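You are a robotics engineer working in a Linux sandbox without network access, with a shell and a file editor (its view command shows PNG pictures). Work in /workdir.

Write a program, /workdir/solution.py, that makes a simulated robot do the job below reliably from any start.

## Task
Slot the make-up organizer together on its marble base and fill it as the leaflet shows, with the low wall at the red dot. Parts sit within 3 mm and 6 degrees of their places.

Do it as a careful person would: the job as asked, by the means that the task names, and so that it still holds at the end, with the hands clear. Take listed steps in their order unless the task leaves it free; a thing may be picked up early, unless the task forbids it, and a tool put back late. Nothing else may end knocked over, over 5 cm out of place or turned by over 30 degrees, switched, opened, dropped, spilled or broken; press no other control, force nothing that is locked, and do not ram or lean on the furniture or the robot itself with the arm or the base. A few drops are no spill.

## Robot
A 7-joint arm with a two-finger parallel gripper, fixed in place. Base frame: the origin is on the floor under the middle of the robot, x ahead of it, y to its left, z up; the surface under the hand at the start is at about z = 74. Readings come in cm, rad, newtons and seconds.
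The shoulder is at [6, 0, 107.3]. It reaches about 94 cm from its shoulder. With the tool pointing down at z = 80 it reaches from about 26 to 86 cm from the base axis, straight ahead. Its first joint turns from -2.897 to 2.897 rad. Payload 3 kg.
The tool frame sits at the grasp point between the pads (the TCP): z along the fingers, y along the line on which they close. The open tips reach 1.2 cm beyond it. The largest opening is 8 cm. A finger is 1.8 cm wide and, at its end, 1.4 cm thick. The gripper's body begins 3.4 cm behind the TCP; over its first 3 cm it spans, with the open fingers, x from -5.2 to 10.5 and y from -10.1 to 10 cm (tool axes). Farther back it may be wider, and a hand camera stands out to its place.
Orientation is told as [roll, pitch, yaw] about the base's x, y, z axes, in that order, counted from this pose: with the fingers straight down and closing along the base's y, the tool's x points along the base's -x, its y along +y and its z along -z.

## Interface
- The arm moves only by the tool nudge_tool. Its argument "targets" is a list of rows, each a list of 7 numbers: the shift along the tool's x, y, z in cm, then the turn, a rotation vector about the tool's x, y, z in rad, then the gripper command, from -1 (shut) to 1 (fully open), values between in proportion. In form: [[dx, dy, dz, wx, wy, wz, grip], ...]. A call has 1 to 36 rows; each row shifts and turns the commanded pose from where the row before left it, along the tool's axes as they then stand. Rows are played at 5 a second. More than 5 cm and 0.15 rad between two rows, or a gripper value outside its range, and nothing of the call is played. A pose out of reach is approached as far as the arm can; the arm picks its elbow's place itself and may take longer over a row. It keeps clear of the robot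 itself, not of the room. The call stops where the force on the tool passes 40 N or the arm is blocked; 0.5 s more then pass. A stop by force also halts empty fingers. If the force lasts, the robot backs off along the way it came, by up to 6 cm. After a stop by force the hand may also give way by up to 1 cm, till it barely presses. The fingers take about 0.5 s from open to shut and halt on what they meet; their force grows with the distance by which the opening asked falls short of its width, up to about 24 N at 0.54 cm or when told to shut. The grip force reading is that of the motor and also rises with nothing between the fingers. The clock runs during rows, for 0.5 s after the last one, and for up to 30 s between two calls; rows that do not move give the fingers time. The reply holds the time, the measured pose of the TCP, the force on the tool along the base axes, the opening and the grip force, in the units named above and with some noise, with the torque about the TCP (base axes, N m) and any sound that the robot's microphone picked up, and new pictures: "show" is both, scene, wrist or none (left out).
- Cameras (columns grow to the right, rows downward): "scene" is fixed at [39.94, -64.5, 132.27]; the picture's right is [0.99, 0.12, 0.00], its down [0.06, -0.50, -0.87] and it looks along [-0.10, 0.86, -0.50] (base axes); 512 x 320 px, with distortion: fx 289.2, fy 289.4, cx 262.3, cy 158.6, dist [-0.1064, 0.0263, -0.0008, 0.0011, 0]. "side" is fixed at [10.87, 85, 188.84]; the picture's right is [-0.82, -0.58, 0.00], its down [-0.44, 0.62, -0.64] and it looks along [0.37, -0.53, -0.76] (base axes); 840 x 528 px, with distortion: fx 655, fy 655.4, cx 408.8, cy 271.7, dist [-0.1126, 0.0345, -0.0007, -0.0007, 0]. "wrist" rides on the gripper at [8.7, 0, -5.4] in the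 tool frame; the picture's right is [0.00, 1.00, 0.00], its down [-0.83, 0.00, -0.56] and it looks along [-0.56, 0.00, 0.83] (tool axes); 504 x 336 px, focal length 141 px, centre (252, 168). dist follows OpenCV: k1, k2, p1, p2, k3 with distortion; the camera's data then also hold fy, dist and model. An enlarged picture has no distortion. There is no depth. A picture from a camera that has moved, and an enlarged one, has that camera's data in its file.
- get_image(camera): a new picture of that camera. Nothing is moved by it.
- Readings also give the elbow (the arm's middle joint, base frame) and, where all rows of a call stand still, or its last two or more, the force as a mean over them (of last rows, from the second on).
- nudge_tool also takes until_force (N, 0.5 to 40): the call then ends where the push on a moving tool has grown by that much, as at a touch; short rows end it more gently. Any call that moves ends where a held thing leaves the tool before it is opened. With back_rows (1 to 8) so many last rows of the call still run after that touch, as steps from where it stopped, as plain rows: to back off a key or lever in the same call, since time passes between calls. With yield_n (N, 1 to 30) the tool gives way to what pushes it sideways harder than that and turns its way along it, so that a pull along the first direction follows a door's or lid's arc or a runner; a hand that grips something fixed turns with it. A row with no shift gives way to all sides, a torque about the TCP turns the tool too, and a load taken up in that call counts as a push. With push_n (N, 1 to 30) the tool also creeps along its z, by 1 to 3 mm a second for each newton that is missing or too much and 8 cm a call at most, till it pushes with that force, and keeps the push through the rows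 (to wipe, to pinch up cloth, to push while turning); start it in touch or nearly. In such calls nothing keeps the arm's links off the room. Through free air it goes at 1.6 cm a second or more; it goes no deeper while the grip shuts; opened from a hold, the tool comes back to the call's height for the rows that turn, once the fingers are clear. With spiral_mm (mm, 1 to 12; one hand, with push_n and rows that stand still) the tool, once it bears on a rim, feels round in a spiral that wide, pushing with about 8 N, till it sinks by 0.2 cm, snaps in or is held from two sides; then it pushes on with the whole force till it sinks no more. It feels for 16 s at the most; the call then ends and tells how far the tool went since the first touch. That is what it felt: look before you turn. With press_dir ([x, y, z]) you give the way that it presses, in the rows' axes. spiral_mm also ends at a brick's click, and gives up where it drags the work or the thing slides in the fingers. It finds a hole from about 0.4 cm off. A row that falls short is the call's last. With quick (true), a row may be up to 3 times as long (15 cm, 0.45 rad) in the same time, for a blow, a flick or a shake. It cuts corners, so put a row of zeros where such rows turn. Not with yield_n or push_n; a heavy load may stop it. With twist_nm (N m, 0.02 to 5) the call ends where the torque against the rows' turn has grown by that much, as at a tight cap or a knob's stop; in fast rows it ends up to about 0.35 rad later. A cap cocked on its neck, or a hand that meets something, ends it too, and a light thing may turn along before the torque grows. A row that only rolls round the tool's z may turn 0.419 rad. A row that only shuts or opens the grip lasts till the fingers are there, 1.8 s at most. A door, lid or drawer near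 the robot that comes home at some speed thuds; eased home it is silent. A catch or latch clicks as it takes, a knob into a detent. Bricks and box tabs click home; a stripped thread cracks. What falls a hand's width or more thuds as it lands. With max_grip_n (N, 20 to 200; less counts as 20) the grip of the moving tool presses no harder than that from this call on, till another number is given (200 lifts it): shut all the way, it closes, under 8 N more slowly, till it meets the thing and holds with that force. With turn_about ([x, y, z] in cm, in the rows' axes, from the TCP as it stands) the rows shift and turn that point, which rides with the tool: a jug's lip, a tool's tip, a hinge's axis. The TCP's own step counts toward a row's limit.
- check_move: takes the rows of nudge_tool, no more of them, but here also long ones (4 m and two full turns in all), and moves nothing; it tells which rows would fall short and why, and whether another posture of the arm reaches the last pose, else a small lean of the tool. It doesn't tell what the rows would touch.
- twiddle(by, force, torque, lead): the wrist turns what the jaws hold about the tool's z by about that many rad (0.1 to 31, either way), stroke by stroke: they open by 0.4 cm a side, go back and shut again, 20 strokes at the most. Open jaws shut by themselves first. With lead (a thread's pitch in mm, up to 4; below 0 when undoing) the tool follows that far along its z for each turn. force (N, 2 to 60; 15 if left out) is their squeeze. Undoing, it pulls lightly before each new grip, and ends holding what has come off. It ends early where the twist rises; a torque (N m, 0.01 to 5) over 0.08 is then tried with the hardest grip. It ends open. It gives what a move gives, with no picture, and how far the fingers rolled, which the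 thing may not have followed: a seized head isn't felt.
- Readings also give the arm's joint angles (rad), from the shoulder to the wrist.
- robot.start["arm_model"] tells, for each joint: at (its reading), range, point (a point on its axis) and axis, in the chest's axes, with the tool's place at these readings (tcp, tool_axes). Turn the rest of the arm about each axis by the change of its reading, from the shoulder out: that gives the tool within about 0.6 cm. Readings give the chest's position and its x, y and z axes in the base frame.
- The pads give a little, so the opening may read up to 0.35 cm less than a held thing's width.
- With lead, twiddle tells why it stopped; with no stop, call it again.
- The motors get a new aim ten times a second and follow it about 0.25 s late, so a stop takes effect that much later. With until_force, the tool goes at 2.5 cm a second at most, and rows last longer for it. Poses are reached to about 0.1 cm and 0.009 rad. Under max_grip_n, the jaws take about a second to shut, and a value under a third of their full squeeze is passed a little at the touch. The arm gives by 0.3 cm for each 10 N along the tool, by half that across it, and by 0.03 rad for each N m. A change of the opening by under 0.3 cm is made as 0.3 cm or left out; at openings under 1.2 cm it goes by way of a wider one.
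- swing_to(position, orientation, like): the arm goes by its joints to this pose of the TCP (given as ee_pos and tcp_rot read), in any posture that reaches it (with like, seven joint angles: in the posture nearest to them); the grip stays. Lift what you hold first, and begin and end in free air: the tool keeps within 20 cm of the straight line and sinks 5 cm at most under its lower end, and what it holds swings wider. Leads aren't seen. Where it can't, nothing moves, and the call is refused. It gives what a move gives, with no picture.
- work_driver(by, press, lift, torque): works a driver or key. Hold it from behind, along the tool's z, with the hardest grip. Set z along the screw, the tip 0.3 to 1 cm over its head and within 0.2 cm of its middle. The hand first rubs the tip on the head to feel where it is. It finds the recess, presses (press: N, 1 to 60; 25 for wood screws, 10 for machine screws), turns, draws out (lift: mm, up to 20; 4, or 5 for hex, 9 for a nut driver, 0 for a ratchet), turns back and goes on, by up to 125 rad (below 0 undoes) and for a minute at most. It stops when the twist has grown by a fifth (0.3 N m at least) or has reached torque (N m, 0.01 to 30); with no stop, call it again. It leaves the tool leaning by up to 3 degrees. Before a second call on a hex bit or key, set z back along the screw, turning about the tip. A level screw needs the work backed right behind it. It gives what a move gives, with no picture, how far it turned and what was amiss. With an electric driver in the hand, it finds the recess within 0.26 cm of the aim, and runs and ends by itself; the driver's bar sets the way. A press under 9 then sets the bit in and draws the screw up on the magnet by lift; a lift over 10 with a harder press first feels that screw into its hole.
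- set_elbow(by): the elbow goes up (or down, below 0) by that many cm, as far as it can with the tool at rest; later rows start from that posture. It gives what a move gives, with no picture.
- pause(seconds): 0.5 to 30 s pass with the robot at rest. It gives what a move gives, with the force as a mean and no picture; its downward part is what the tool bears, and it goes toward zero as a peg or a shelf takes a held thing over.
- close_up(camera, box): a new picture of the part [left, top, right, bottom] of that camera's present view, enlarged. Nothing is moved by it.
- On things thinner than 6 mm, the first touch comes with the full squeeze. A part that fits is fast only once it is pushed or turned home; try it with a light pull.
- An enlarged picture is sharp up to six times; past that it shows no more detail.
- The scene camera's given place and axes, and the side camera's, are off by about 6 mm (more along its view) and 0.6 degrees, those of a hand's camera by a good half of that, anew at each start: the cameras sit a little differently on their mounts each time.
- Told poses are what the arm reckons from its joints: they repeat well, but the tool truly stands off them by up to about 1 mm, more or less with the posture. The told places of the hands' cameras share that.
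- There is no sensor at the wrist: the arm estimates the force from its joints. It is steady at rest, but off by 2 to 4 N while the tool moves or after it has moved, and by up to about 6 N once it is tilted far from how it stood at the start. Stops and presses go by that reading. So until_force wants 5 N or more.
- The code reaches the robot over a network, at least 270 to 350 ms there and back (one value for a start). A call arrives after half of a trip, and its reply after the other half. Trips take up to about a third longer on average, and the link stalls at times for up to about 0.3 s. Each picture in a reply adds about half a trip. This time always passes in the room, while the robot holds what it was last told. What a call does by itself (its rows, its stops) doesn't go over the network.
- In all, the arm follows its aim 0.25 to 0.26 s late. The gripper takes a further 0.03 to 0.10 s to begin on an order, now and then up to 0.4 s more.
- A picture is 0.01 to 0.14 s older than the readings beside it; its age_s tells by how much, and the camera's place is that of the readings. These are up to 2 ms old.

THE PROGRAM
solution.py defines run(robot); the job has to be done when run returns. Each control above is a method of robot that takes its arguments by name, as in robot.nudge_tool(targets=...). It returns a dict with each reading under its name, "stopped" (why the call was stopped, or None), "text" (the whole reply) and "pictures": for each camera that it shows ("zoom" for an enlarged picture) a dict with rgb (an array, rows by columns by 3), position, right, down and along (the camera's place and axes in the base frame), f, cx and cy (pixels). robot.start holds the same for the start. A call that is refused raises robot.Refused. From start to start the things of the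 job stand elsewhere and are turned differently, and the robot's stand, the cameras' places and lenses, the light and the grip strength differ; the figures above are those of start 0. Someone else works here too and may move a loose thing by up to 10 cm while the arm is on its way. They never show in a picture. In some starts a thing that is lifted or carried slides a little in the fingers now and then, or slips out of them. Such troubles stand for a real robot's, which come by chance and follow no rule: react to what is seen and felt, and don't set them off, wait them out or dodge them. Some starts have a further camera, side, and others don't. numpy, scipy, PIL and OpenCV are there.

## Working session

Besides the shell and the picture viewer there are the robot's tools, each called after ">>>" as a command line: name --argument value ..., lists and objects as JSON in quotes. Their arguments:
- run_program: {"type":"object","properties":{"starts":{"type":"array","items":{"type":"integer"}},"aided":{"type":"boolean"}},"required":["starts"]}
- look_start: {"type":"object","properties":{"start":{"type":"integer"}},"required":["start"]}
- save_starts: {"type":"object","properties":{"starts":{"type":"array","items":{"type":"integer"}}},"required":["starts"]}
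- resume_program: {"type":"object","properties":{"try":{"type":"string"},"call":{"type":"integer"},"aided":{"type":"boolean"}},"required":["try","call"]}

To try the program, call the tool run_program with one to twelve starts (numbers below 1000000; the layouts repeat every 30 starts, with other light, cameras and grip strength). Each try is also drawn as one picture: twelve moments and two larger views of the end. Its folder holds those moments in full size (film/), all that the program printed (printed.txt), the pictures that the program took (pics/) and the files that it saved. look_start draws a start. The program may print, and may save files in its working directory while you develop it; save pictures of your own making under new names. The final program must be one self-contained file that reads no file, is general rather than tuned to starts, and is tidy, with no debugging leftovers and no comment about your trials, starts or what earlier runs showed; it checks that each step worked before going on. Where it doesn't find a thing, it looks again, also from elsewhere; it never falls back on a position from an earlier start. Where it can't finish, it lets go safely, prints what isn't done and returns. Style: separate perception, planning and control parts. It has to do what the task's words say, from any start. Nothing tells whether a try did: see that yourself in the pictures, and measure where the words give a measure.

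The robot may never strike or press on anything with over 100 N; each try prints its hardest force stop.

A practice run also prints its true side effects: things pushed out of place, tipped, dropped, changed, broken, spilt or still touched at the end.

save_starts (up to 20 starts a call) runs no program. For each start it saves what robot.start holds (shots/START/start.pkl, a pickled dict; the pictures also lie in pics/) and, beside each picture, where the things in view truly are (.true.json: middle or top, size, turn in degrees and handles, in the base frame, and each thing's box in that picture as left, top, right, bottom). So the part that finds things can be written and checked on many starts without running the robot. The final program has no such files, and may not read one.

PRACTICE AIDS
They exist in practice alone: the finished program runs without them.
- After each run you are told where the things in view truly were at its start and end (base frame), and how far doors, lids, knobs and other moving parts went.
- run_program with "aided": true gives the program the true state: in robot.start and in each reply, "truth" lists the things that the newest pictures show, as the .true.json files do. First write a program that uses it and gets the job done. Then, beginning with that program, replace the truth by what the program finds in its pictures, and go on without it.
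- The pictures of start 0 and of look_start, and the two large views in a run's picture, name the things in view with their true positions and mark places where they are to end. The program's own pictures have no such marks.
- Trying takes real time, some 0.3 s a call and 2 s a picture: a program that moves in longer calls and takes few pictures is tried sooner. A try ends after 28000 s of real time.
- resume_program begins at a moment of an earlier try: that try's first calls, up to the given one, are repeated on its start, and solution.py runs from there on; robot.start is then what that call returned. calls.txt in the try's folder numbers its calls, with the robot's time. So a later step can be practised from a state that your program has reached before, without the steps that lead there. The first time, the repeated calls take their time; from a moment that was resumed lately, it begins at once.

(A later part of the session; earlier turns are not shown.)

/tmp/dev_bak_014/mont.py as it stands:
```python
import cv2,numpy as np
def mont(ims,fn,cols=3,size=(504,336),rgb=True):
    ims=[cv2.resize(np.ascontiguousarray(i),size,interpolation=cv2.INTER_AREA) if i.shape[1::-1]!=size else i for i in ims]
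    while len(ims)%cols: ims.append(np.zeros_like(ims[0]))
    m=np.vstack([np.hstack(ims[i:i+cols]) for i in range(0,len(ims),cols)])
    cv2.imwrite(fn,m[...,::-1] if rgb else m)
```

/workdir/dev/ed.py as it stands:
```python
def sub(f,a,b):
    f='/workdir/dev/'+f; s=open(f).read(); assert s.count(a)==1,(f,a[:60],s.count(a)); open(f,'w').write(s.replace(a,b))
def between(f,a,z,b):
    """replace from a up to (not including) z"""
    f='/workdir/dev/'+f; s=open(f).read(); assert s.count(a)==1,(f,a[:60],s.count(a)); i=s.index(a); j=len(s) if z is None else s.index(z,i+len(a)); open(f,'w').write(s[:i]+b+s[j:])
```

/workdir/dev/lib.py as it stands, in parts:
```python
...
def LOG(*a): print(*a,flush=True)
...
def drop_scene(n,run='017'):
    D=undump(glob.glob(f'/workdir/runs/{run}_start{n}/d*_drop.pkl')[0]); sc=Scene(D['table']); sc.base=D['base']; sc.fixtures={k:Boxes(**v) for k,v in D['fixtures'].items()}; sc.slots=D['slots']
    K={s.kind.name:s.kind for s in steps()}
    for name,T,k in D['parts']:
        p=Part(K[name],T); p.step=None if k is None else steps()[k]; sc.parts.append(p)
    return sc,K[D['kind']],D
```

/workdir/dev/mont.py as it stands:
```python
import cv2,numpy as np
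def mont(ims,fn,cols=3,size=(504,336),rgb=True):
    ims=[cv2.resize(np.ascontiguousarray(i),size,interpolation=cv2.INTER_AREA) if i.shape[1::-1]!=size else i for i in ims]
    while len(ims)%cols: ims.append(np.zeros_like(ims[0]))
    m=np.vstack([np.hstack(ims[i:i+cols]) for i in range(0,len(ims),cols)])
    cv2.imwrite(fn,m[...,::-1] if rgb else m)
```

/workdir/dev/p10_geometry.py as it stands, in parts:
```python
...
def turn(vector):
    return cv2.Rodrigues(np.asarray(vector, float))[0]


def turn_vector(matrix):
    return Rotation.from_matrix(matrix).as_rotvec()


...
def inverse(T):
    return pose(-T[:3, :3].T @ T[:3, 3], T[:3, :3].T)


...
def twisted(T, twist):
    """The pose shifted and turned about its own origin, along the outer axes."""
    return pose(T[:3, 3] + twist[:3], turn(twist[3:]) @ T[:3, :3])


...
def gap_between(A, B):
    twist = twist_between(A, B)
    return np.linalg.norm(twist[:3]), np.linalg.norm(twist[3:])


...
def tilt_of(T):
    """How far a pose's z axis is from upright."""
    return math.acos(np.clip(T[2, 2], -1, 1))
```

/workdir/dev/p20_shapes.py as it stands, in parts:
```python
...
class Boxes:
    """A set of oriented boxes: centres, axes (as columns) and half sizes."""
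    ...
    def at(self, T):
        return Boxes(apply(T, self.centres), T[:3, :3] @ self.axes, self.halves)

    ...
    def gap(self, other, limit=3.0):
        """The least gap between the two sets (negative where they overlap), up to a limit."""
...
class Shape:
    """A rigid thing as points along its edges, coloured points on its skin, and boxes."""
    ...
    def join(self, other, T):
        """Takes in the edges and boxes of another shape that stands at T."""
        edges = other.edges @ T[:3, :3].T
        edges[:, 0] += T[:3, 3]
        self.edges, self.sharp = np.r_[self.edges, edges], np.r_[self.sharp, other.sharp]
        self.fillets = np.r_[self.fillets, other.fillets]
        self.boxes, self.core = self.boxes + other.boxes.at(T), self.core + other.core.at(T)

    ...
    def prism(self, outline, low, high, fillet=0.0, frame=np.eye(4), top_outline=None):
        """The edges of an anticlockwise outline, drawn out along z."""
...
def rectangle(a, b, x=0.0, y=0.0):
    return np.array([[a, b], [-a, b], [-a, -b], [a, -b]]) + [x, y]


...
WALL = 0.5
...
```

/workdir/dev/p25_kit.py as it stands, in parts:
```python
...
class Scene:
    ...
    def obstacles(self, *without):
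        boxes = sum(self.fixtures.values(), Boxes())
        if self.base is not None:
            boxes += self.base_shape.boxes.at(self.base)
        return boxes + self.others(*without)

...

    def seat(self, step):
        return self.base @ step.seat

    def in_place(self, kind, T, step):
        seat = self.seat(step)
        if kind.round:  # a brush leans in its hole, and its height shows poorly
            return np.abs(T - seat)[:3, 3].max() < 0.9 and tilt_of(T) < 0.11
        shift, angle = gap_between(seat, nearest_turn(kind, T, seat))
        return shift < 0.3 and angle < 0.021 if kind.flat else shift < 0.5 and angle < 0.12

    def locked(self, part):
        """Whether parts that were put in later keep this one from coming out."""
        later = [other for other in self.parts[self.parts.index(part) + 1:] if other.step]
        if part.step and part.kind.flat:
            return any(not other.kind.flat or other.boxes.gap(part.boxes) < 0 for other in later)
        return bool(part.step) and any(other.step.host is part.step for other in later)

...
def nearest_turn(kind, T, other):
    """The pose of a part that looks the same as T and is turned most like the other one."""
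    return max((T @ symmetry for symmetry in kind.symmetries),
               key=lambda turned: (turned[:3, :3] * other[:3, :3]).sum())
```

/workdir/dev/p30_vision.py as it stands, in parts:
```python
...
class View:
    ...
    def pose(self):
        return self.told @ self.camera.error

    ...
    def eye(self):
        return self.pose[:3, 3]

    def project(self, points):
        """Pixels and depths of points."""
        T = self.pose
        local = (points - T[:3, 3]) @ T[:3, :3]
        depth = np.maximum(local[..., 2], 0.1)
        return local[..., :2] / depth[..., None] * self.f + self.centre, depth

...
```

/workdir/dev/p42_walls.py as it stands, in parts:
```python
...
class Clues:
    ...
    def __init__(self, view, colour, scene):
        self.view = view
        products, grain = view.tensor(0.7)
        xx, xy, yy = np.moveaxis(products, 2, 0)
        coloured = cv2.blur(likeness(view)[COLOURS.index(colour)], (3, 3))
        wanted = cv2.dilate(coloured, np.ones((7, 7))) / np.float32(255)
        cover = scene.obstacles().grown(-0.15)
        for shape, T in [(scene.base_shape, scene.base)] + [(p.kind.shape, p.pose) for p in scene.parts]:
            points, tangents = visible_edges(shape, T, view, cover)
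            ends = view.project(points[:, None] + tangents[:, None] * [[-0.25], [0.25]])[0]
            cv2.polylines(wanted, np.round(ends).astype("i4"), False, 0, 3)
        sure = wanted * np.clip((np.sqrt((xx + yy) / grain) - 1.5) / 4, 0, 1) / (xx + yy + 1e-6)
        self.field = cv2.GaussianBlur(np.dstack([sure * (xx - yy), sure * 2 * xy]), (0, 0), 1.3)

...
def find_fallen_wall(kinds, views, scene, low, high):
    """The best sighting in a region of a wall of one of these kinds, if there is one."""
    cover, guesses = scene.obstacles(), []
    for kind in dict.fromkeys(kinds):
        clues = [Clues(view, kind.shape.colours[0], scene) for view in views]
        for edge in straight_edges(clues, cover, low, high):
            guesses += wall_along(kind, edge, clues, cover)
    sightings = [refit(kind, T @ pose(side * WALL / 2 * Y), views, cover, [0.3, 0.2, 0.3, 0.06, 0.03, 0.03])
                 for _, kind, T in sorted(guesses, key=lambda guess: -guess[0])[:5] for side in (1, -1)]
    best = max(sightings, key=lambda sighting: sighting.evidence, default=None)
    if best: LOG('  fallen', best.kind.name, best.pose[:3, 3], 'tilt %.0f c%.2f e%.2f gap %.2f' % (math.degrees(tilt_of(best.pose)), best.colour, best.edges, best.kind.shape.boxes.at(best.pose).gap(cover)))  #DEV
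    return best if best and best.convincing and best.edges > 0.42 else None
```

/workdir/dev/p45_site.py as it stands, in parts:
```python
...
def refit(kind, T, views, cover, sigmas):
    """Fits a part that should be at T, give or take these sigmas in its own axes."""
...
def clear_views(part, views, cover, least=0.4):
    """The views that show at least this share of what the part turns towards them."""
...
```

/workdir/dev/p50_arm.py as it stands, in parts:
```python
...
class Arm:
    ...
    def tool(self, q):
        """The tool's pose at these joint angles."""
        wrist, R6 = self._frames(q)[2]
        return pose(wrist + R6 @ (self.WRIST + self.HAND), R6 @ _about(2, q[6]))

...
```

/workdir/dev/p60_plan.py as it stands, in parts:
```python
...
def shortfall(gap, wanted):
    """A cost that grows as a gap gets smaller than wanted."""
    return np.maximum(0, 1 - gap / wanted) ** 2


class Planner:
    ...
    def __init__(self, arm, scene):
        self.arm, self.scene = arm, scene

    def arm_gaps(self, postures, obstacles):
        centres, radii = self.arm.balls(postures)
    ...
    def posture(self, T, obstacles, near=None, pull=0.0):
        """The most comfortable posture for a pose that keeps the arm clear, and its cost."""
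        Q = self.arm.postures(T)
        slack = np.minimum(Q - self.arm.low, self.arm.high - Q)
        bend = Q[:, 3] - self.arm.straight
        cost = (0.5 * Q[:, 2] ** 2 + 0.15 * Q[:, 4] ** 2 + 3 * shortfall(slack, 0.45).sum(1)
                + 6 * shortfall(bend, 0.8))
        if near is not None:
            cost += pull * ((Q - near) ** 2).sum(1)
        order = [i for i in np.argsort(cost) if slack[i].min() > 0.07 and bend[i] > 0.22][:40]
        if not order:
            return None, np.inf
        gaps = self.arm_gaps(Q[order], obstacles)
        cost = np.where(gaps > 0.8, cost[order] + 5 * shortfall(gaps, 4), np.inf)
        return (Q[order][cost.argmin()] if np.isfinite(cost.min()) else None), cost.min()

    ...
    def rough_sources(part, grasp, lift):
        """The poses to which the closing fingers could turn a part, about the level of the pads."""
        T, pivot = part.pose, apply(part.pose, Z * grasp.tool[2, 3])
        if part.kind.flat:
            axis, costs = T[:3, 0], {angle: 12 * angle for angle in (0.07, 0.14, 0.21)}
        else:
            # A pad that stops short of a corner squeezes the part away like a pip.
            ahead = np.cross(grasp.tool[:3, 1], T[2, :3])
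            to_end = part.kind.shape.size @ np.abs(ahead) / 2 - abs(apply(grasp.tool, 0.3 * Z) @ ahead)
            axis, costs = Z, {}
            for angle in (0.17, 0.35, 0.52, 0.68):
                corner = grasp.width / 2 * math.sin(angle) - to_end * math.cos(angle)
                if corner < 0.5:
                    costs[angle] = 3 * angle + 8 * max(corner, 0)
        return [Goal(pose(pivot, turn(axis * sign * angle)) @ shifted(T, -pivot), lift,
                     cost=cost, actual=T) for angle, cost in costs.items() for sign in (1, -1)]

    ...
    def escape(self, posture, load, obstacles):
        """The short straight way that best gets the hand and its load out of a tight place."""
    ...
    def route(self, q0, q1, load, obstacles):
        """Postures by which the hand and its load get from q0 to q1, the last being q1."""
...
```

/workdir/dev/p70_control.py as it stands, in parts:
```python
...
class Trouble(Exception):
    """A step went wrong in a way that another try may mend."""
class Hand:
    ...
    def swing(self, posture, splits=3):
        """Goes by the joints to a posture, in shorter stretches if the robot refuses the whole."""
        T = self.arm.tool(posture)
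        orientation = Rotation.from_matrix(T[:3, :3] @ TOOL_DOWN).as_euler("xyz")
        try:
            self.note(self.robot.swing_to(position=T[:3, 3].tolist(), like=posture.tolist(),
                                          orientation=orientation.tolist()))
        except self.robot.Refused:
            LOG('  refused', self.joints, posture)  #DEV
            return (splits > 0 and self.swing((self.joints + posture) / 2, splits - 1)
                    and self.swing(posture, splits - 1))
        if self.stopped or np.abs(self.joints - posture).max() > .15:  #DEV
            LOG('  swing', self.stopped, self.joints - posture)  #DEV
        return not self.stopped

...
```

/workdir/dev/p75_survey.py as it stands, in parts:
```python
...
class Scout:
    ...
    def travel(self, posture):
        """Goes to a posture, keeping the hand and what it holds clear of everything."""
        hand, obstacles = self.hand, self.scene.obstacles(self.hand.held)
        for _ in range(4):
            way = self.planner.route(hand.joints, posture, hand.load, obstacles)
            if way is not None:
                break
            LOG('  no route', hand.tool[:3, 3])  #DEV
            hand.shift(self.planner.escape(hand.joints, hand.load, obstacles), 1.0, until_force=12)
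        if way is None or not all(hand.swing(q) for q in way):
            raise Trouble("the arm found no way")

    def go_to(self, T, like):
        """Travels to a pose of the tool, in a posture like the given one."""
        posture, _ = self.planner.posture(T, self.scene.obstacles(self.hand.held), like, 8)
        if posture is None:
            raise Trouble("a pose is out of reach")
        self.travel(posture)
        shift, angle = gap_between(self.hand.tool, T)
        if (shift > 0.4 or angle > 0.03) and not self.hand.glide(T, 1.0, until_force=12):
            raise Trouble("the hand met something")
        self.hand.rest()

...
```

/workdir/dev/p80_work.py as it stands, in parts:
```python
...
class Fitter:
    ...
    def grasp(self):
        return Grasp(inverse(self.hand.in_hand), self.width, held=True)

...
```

```bash
cd /workdir/dev; export OMP_NUM_THREADS=1 OPENBLAS_NUM_THREADS=1; cat ed.py; cat t34.py; cat > t37.py <<'E'
from lib import *
for n in map(int,sys.argv[1:]):
    sc,kind,D=drop_scene(n)
    for vs,tag in ((D['views'][:3],'r13'),(D['views'][3:6],'r21')):
        for p in sc.parts:
            if not p.kind.flat: continue
            cover=sc.obstacles(p); clear=clear_views(p,vs,cover,.12 if p.step else .4)
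            if len(clear)<2: continue
            out=[]
            for tw in ([0]*6,[0,0,.3,0,.03,0],[.9,0,0,0,0,0]):
                T=p.pose@twisted(np.eye(4),np.array(tw,float))
                k=refit(p.kind,T,clear,cover,[.1,.1,.1,.004,.004,.004]); f=refit(p.kind,T,clear,cover,[.25,.2,.2,.03,.03,.03]); g=gap_between(T,f.pose)
                out.append('%.2f %+.2f (%.2f %.3f)'%(k.edges,f.edges-k.edges,*g))
            print(n,tag,p.kind.name[:4],'S' if p.step else ' ','d%2.0f'%np.linalg.norm((p.pose[:3,3]-D['place'])[:2]),'px%2.0f'%np.mean([v.f/v.project(p.pose[:3,3])[1] for v in clear]),' | '.join(out))
E
python3 t37.py 0 1 2 3 4 5 6 8 10 14 17 19 > o1.txt; grep " S " o1.txt; grep -v " S " o1.txt | awk '{print $2,$3,$4,$5,$6,$7,$8,$9,$10}' | sort -k6 | tail -12
```

```text
def sub(f,a,b):
    f='/workdir/dev/'+f; s=open(f).read(); assert s.count(a)==1,(f,a[:60],s.count(a)); open(f,'w').write(s.replace(a,b))
def between(f,a,z,b):
    """replace from a up to (not including) z"""
    f='/workdir/dev/'+f; s=open(f).read(); assert s.count(a)==1,(f,a[:60],s.count(a)); i=s.index(a); j=len(s) if z is None else s.index(z,i+len(a)); open(f,'w').write(s[:i]+b+s[j:])
from lib import *
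ims=[]; out={}
for n in (0,1,2,3,4,5,6,8,10,14,17,19):
    sc,kind,D=drop_scene(n); views=D['views'][int(sys.argv[1]):int(sys.argv[2])]; t0=time.time()
    s=find_fallen_wall([kind],views,sc,*sc.region(D['place'],17))
    tr=min((t for t in D['truth'] if 'wall' in t['name'] and kind_of(t['name']) is kind),key=lambda t:np.linalg.norm(np.array(t['centre'])-(s.pose[:3,3] if s else D['place'])))
    print(n,'%.1fs'%(time.time()-t0),tr['centre'],tr['tilt'],s and (s.pose[:3,3]-tr['centre']))
    ims.append(draw(views[2],[(kind.shape,s.pose)] if s else [])); out[n]=s and s.pose
pickle.dump(out,open('fallen.pkl','wb'))
mont(ims,'../pics/a.png',cols=4,size=(420,280))
1 r13 tall S d26 px10 0.60 +0.00 (0.16 0.008) | 0.59 +0.01 (0.24 0.031) | 0.27 +0.00 (0.21 0.019)
1 r13 medi S d26 px11 0.63 +0.00 (0.20 0.006) | 0.62 +0.01 (0.22 0.026) | 0.37 +0.01 (0.25 0.009)
1 r13 low  S d27 px12 0.62 -0.01 (0.18 0.020) | 0.53 +0.08 (0.23 0.035) | 0.42 +0.03 (0.28 0.052)
1 r13 pink S d23 px 9 0.62 +0.01 (0.23 0.012) | 0.38 +0.10 (0.23 0.096) | 0.46 +0.01 (0.22 0.023)
1 r21 tall S d26 px 8 0.61 +0.00 (0.19 0.009) | 0.60 +0.01 (0.25 0.022) | 0.30 +0.02 (0.36 0.035)
1 r21 medi S d26 px 8 0.63 +0.00 (0.21 0.007) | 0.61 +0.02 (0.21 0.022) | 0.48 +0.00 (0.17 0.006)
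1 r21 low  S d27 px 9 0.56 -0.00 (0.22 0.025) | 0.54 +0.01 (0.19 0.036) | 0.30 +0.01 (0.22 0.011)
1 r21 pink S d29 px 9 0.69 +0.01 (0.27 0.011) | 0.29 +0.40 (0.30 0.018) | 0.51 +0.01 (0.36 0.012)
1 r21 pink S d23 px 8 0.67 +0.01 (0.27 0.015) | 0.67 +0.01 (0.30 0.015) | 0.53 +0.08 (0.47 0.017)
2 r13 tall S d27 px 8 0.54 +0.00 (0.08 0.011) | 0.52 +0.02 (0.25 0.026) | 0.26 +0.15 (0.73 0.060)
2 r13 medi S d24 px 8 0.49 +0.00 (0.17 0.003) | 0.47 +0.02 (0.26 0.028) | 0.26 +0.08 (0.58 0.037)
2 r13 low  S d22 px 9 0.45 +0.00 (0.17 0.014) | 0.44 +0.01 (0.27 0.030) | 0.26 +0.01 (0.21 0.037)
2 r21 tall S d27 px 7 0.54 +0.00 (0.16 0.009) | 0.52 +0.03 (0.21 0.034) | 0.28 +0.10 (0.62 0.047)
2 r21 medi S d24 px 7 0.49 -0.00 (0.22 0.003) | 0.47 +0.02 (0.27 0.031) | 0.27 +0.07 (0.54 0.027)
2 r21 low  S d22 px 8 0.46 +0.00 (0.24 0.006) | 0.43 +0.03 (0.28 0.034) | 0.24 +0.18 (0.60 0.028)
3 r13 tall S d23 px10 0.59 +0.00 (0.11 0.006) | 0.58 +0.02 (0.26 0.031) | 0.22 +0.06 (0.40 0.031)
3 r13 medi S d20 px10 0.56 +0.00 (0.09 0.015) | 0.53 +0.03 (0.21 0.035) | 0.21 +0.08 (0.37 0.046)
3 r13 low  S d19 px11 0.66 +0.00 (0.17 0.005) | 0.64 +0.02 (0.22 0.031) | 0.44 +0.01 (0.20 0.011)
3 r21 tall S d23 px 6 0.61 -0.00 (0.15 0.008) | 0.58 +0.02 (0.22 0.034) | 0.29 +0.10 (0.74 0.042)
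3 r21 medi S d20 px 7 0.58 -0.00 (0.07 0.008) | 0.55 +0.03 (0.23 0.036) | 0.29 +0.02 (0.34 0.013)
3 r21 low  S d19 px 7 0.61 -0.00 (0.17 0.006) | 0.59 +0.01 (0.32 0.032) | 0.39 +0.04 (0.35 0.069)
6 r13 tall S d19 px12 0.53 -0.00 (0.19 0.003) | 0.51 +0.01 (0.20 0.028) | 0.24 +0.04 (0.39 0.029)
6 r13 medi S d19 px13 0.50 +0.00 (0.21 0.006) | 0.49 +0.01 (0.24 0.026) | 0.26 +0.05 (0.40 0.012)
6 r21 tall S d19 px 7 0.51 +0.00 (0.21 0.004) | 0.49 +0.02 (0.22 0.031) | 0.28 +0.01 (0.35 0.019)
6 r21 medi S d19 px 8 0.52 +0.00 (0.13 0.021) | 0.51 +0.01 (0.24 0.035) | 0.25 +0.11 (0.42 0.064)
8 r13 tall S d18 px10 0.57 -0.00 (0.15 0.007) | 0.54 +0.03 (0.31 0.030) | 0.28 +0.07 (0.44 0.058)
8 r13 medi S d17 px11 0.60 +0.00 (0.14 0.005) | 0.59 +0.01 (0.32 0.028) | 0.37 +0.02 (0.22 0.038)
8 r13 low  S d18 px11 0.55 -0.00 (0.19 0.010) | 0.54 +0.02 (0.28 0.024) | 0.35 +0.02 (0.18 0.040)
8 r13 pink S d20 px11 0.73 +0.01 (0.21 0.010) | 0.50 +0.24 (0.42 0.022) | 0.58 +0.10 (0.47 0.014)
8 r13 pink S d14 px11 0.75 -0.00 (0.20 0.009) | 0.48 +0.27 (0.38 0.020) | 0.56 +0.06 (0.37 0.008)
8 r21 tall S d18 px 6 0.57 +0.00 (0.17 0.007) | 0.55 +0.02 (0.31 0.027) | 0.36 +0.04 (0.39 0.038)
8 r21 medi S d17 px 7 0.61 -0.00 (0.16 0.021) | 0.59 +0.02 (0.24 0.035) | 0.45 -0.01 (0.32 0.025)
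8 r21 low  S d18 px 7 0.61 +0.00 (0.17 0.025) | 0.58 +0.03 (0.34 0.034) | 0.42 +0.02 (0.18 0.058)
8 r21 pink S d25 px 7 0.74 +0.00 (0.28 0.020) | 0.59 +0.15 (0.51 0.034) | 0.53 +0.00 (0.06 0.011)
8 r21 pink S d20 px 7 0.76 -0.00 (0.24 0.010) | 0.68 +0.08 (0.47 0.026) | 0.55 +0.00 (0.14 0.019)
8 r21 pink S d14 px 7 0.73 +0.00 (0.22 0.007) | 0.68 +0.06 (0.43 0.020) | 0.58 +0.00 (0.12 0.008)
10 r13 tall S d13 px 8 0.67 +0.00 (0.09 0.009) | 0.63 +0.04 (0.23 0.033) | 0.35 +0.02 (0.35 0.016)
10 r13 medi S d10 px 8 0.60 +0.00 (0.29 0.010) | 0.55 +0.05 (0.36 0.031) | 0.24 +0.17 (0.58 0.073)
10 r13 low  S d 8 px 9 0.61 +0.00 (0.12 0.005) | 0.58 +0.03 (0.25 0.030) | 0.39 +0.05 (0.26 0.026)
10 r13 pink S d17 px 9 0.76 +0.00 (0.12 0.005) | 0.73 +0.03 (0.33 0.026) | 0.64 +0.03 (0.33 0.007)
10 r13 pink S d12 px 9 0.82 +0.00 (0.11 0.005) | 0.80 +0.02 (0.30 0.026) | 0.63 +0.04 (0.34 0.007)
10 r21 tall S d13 px 5 0.61 +0.01 (0.16 0.025) | 0.57 +0.05 (0.16 0.045) | 0.33 +0.04 (0.47 0.027)
10 r21 medi S d10 px 6 0.50 +0.01 (0.26 0.011) | 0.48 +0.02 (0.34 0.031) | 0.29 +0.04 (0.51 0.050)
10 r21 low  S d 8 px 6 0.57 -0.00 (0.13 0.006) | 0.54 +0.02 (0.25 0.033) | 0.35 +0.04 (0.29 0.036)
10 r21 pink S d17 px 6 0.73 -0.00 (0.14 0.005) | 0.72 +0.01 (0.25 0.026) | 0.58 +0.09 (0.42 0.002)
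10 r21 pink S d12 px 6 0.73 +0.00 (0.14 0.006) | 0.72 +0.01 (0.28 0.021) | 0.61 -0.01 (0.38 0.017)
17 r13 tall S d20 px10 0.61 +0.00 (0.03 0.007) | 0.58 +0.04 (0.29 0.036) | 0.19 +0.12 (0.32 0.008)
17 r13 medi S d17 px10 0.58 +0.00 (0.06 0.008) | 0.55 +0.04 (0.29 0.033) | 0.27 +0.07 (0.32 0.032)
17 r13 low  S d16 px11 0.66 -0.00 (0.07 0.010) | 0.64 +0.02 (0.26 0.028) | 0.42 +0.03 (0.25 0.019)
17 r21 tall S d20 px 6 0.58 -0.00 (0.10 0.017) | 0.56 +0.02 (0.20 0.040) | 0.26 +0.11 (0.69 0.064)
17 r21 medi S d17 px 7 0.57 -0.00 (0.03 0.006) | 0.52 +0.05 (0.27 0.035) | 0.28 +0.03 (0.31 0.025)
17 r21 low  S d16 px 7 0.58 +0.00 (0.12 0.013) | 0.56 +0.03 (0.17 0.038) | 0.39 +0.03 (0.30 0.016)
19 r13 tall S d12 px11 0.67 +0.01 (0.11 0.021) | 0.65 +0.02 (0.27 0.039) | 0.44 +0.03 (0.24 0.021)
19 r21 tall S d12 px 7 0.70 +0.00 (0.09 0.004) | 0.67 +0.03 (0.35 0.029) | 0.48 +0.00 (0.27 0.005)
r21 pink d 8 px 6 0.61 +0.00 (0.04
r21 pink d 9 px 6 0.69 +0.00 (0.04
r21 medi d 5 px 7 0.43 +0.01 (0.49
r21 pink d 7 px 7 0.55 +0.00 (0.06
r13 pink d 5 px 7 0.57 +0.00 (0.05
r13 pink d 8 px 7 0.57 +0.00 (0.05
r21 low d 9 px 7 0.67 -0.00 (0.27
r13 pink d 9 px 7 0.72 +0.01 (0.07
r13 medi d 5 px 8 0.21 +0.21 (0.17
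r13 pink d 8 px 8 0.67 -0.00 (0.06
r13 pink d 7 px 9 0.72 -0.00 (0.06
r13 low d 9 px 9 0.73 -0.00 (0.09
```

```bash
cd /workdir/dev; export OMP_NUM_THREADS=1 OPENBLAS_NUM_THREADS=1; python3 - <<'E'
from ed import *
# --- planner: rough grasps independent of the roll, refused postures, folded elbow
sub('p60_plan.py','''            ahead = np.cross(grasp.tool[:3, 1], T[2, :3])
''','''            ahead = max(np.cross(grasp.tool[:3, 1], (T @ part.kind.symmetries)[:, 2, :3]),
                        key=np.linalg.norm)
''')
sub('p60_plan.py','''        self.arm, self.scene = arm, scene
''','''        self.arm, self.scene = arm, scene
        self.refused = []  # postures that the robot would not go to
''')
sub('p60_plan.py','''                + 6 * shortfall(bend, 0.8))
''','''                + 6 * shortfall(bend, 0.8) + 5 * shortfall(self.arm.high[3] - Q[:, 3], 0.55))
        for refused in self.refused:
            cost += 12 * (np.abs(Q - refused).max(1) < 0.3)
''')
between('p75_survey.py','''        for _ in range(4):
            way = self.planner.route''','''    def go_to''','''        for _ in range(5):
            way = self.planner.route(hand.joints, posture, hand.load, obstacles)
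            if way is None:
                LOG('  no route', hand.tool[:3, 3])  #DEV
                hand.shift(self.planner.escape(hand.joints, hand.load, obstacles), 1.0,
                           until_force=12)
                continue
            missed = next((q for q in way if not hand.swing(q)), None)
            if missed is None:
                return
            if hand.stopped:
                raise Trouble("the arm was stopped on its way")
            self.planner.refused.append(missed)
            if missed is posture:
                break
        raise Trouble("the arm found no way")

''')
sub('p70_control.py','''        except self.robot.Refused:
''','''        except self.robot.Refused:
            self.stopped = None
''')
# --- in place
between('p25_kit.py','''        shift, angle = gap_between(seat, nearest_turn(kind, T, seat))''','''    def locked''','''        miss = inverse(seat) @ nearest_turn(kind, T, seat)
        shift, angles = (0.3, [0.04, 0.021, 0.03]) if kind.flat else (0.5, 0.1)
        return (np.linalg.norm(miss[:3, 3]) < shift
                and (np.abs(turn_vector(miss[:3, :3])) < angles).all())

''')
E
cat t35.py; python3 t35.py 6 | tail -30
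```

```text
from lib import *
n=int(sys.argv[1]); sc,kind,D=drop_scene(n); views=D['views'][:6]; cover=sc.obstacles()
clues=[Clues(v,kind.shape.colours[0],sc) for v in views]
E=straight_edges(clues,cover,*sc.region(D['place'],17))
for e in E: print(e[:3,3],e[:3,0],[('%.2f'%s,T[:3,3],'%.0f'%math.degrees(tilt_of(T))) for s,k,T in wall_along(kind,e,clues,cover)])
ims=[v.rgb for v in views]+[np.repeat(np.clip(np.linalg.norm(c.field,axis=2)*300,0,255).astype('u1')[...,None],3,2) for c in clues]
mont(ims,'../pics/a.png',cols=3,size=(504,336))
[72.59 25.33 79.97] [-0.02  1.   -0.05] [('0.31', array([72.9 , 23.48, 78.18]), '171'), ('0.30', array([72.89, 23.83, 78.16]), '171')]
[84.81 35.78 75.25] [-0.01 -1.    0.03] [('0.32', array([84.04, 32.68, 77.09]), '23'), ('0.32', array([84.04, 31.64, 77.12]), '23')]
[71.72 25.33 81.16] [-0.02  1.   -0.05] [('0.27', array([72.41, 22.81, 79.5 ]), '160'), ('0.26', array([72.41, 23.16, 79.48]), '160')]
[72.51 25.18 80.54] [-0.03  1.    0.02] [('0.27', array([72.83, 23.47, 78.62]), '172'), ('0.27', array([72.84, 23.12, 78.62]), '172')]
[72.8  25.35 78.9 ] [ 0.03 -1.    0.05] [('0.25', array([72.92, 24.91, 77.02]), '4'), ('0.25', array([72.91, 25.26, 77.  ]), '4')]
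[84.09 36.72 76.17] [ 0.03 -1.   -0.02] [('0.32', array([83.53, 29.68, 77.8 ]), '23'), ('0.32', array([83.51, 30.73, 77.82]), '23')]
[72.06 25.35 80.69] [ 0.06  0.98 -0.17] [('0.26', array([72.2 , 23.3 , 79.13]), '167'), ('0.25', array([72.33, 25.37, 78.77]), '167')]
[72.56 24.98 80.19] [ 0.    0.96 -0.29] [('0.24', array([72.82, 21.75, 79.22]), '161'), ('0.23', array([72.82, 21.08, 79.42]), '161')]
[83.19 34.77 77.  ] [-0.   -1.    0.02] [('0.24', array([84.37, 39.62, 75.38]), '142'), ('0.24', array([84.37, 38.92, 75.39]), '38')]
[72.04 24.05 76.31] [ 0.02 -1.    0.03] [('0.28', array([72.01, 25.16, 78.18]), '2'), ('0.27', array([72.17, 25.16, 78.17]), '5')]
```

```bash
cd /workdir/dev; export OMP_NUM_THREADS=1 OPENBLAS_NUM_THREADS=1; python3 - <<'E'
from ed import *
sub('p25_kit.py','''    def seat(self, step):
''','''    def outlines(self):
        """The shapes of all that is known, with their poses."""
        fixed, boxes = Shape([0, 0, 0], 0.5), sum(self.fixtures.values(), Boxes())
        for centre, axes, (a, b, height) in zip(boxes.centres, boxes.axes, boxes.halves):
            fixed.prism(rectangle(a, b), -height, height, frame=pose(centre, axes))
        return ([(fixed, np.eye(4)), (self.base_shape, self.base)]
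                + [(part.kind.shape, part.pose) for part in self.parts])

    def seat(self, step):
''')
sub('p42_walls.py','''        for shape, T in [(scene.base_shape, scene.base)] + [(p.kind.shape, p.pose) for p in scene.parts]:
''','''        for shape, T in scene.outlines():
''')
between('p42_walls.py','''    sightings = [refit(''','''    if best: LOG''','''    turns = [pose(side * WALL / 2 * Y, turn(X * over)) for side in (1, -1) for over in (0, math.pi)]
    sightings = [refit(kind, T @ turned, views, cover, [0.3, 0.2, 0.3, 0.06, 0.03, 0.03])
                 for _, kind, T in sorted(guesses, key=lambda guess: -guess[0])[:6]
                 for turned in turns]
    best = max((sighting for sighting in sightings
                if -1.3 < sighting.kind.shape.boxes.at(sighting.pose).gap(cover) < 0.8),
               key=lambda sighting: sighting.evidence, default=None)
''')
E
python3 t34.py 0 6; python3 t34.py 0 3 | grep -v fallen; python3 t34.py 0 6 >/dev/null
```

```text
  fallen tall wall [70.6  23.62 79.8 ] tilt 0 c0.98 e0.69 gap -0.04
0 13.1s [70.7, 23.5, 79.9] 0 [-0.1   0.12 -0.1 ]
  fallen pink wall [64.59 27.26 78.21] tilt 1 c0.98 e0.64 gap -0.72
1 11.4s [64.7, 27.1, 78.2] 0 [-0.11  0.16  0.01]
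  fallen pink wall [58.57 37.85 79.1 ] tilt 0 c0.99 e0.62 gap 0.34
2 11.0s [58.7, 37.9, 79.1] 0 [-0.13 -0.05 -0.  ]
  fallen pink wall [59.95 39.55 79.12] tilt 0 c0.99 e0.66 gap 0.19
3 10.5s [59.9, 39.5, 79.1] 0 [0.05 0.05 0.02]
  fallen tall wall [77.41 15.05 75.71] tilt 89 c0.96 e0.82 gap 0.03
4 11.2s [77.5, 15.1, 75.8] 90 [-0.09 -0.05 -0.09]
  fallen tall wall [84.28 27.57 85.8 ] tilt 143 c1.00 e0.38 gap 0.26
5 11.4s [75.4, 43.9, 78.2] 54 None
  fallen low wall [72.29 25.21 78.17] tilt 2 c0.74 e0.63 gap 0.11
6 10.9s [72.3, 25.2, 78.2] 2 [-0.01  0.01 -0.03]
  fallen pink wall [61.8  20.64 76.52] tilt 88 c0.99 e0.78 gap -0.09
8 10.2s [61.8, 20.5, 76.6] 87 [ 0.    0.14 -0.08]
  fallen pink wall [61.78 14.39 80.83] tilt 29 c0.99 e0.72 gap -0.83
10 10.4s [61.8, 14.4, 80.8] 29 [-0.02 -0.01  0.03]
  fallen tall wall [82.46 15.68 75.74] tilt 89 c0.97 e0.83 gap 0.05
14 9.8s [82.6, 15.7, 75.8] 90 [-0.14 -0.02 -0.06]
  fallen pink wall [56.67 36.81 79.29] tilt 2 c0.97 e0.72 gap -0.07
17 10.1s [56.9, 36.8, 79.4] 3 [-0.23  0.01 -0.11]
  fallen medium wall [74.24 23.19 76.47] tilt 101 c0.96 e0.78 gap -0.01
19 11.3s [74.3, 23.2, 76.5] 102 [-0.06 -0.01 -0.03]
0 7.0s [70.7, 23.5, 79.9] 0 [-0.1   0.12 -0.08]
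1 5.7s [64.7, 27.1, 78.2] 0 [-0.13  0.18  0.06]
2 5.7s [58.7, 37.9, 79.1] 0 [-0.1  -0.06 -0.08]
3 5.4s [59.9, 39.5, 79.1] 0 [ 0.05  0.06 -0.  ]
4 6.3s [77.5, 15.1, 75.8] 90 [-0.07 -0.05 -0.1 ]
5 6.7s [75.4, 43.9, 78.2] 54 None
6 5.2s [72.3, 25.2, 78.2] 2 [-0.   -0.01 -0.04]
8 5.2s [61.8, 20.5, 76.6] 87 [ 0.01  0.13 -0.06]
10 5.8s [61.8, 14.4, 80.8] 29 [-0.02 -0.01  0.02]
14 6.5s [82.6, 15.7, 75.8] 90 [-0.15 -0.01 -0.06]
17 6.1s [56.9, 36.8, 79.4] 3 [-0.21 -0.   -0.11]
19 5.9s [74.3, 23.2, 76.5] 102 [-0.07 -0.03 -0.01]
```

```bash
cd /workdir/dev; export OMP_NUM_THREADS=1 OPENBLAS_NUM_THREADS=1; python3 t35.py 5; python3 - <<'E'
from lib import *
sc,kind,D=drop_scene(5)
print(D['place'],[(p.kind.name,p.pose[:3,3],'%.0f'%math.degrees(tilt_of(p.pose))) for p in sc.parts if p.kind.flat]); print([(t['name'],t['centre'],t['tilt'],t['yaw']) for t in D['truth'] if 'wall' in t['name']])
E
```

```text
[72.14 45.83 79.11] [ 0.   -1.    0.01] [('0.24', array([71.48, 47.27, 82.32]), '169'), ('0.24', array([71.48, 46.92, 82.33]), '169')]
[71.98 46.64 79.73] [ 0.03 -1.   -0.08] [('0.21', array([71.33, 46.71, 82.99]), '168'), ('0.20', array([71.32, 47.06, 83.01]), '168')]
[71.87 46.82 80.15] [-0.02 -1.    0.08] [('0.22', array([71.22, 47.44, 83.35]), '168'), ('0.22', array([71.22, 47.09, 83.38]), '168')]
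[71.75 46.52 80.61] [ 0.01 -1.   -0.02] [('0.26', array([74.66, 43.45, 78.92]), '119'), ('0.25', array([74.66, 43.8 , 78.93]), '119')]
[85.79 31.06 83.5 ] [-0.02  1.    0.  ] [('0.30', array([83.78, 27.86, 86.05]), '141'), ('0.30', array([83.77, 28.21, 86.05]), '141')]
[72.64 48.6  77.29] [ 0.01 -1.   -0.01] [('0.24', array([72.  , 47.16, 80.51]), '11'), ('0.24', array([71.99, 47.86, 80.52]), '11')]
[87.48 30.59 81.77] [ 0.    1.   -0.02] [('0.36', array([89.46, 31.22, 79.11]), '143'), ('0.35', array([89.46, 31.22, 79.11]), '37')]
[85.24 31.17 84.34] [-0.03  1.    0.01] []
[84.18 28.37 85.91] [-0.37  0.8   0.47] []
[84.88 45.   74.41] [ 0.75  0.66 -0.06] [('0.32', array([89.08, 49.52, 77.29]), '169'), ('0.32', array([88.81, 49.29, 77.31]), '169')]
[77.71 43.86 76.79] [('pink wall', array([52.13, 46.76, 78.02]), '0'), ('pink wall', array([56.33, 46.79, 77.99]), '1'), ('pink wall', array([60.53, 46.81, 77.98]), '1'), ('pink wall', array([64.73, 46.86, 78.01]), '0'), ('low wall', array([68.94, 46.85, 76.87]), '1'), ('medium wall', array([73.13, 46.87, 77.59]), '1')]
[('low white wall', [68.9, 47.0, 77.0], 0, -90.0), ('medium white wall', [72.8, 47.0, 77.7], 9, -90.0), ('tall white wall', [75.4, 43.9, 78.2], 54, -90.0), ('sloped pink wall', [64.7, 47.0, 78.2], 0, -90.0), ('sloped pink wall', [60.5, 47.0, 78.2], 0, -90.0), ('sloped pink wall', [56.3, 47.0, 78.2], 0, -90.0), ('sloped pink wall', [52.1, 47.0, 78.2], 0, -90.0)]
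```

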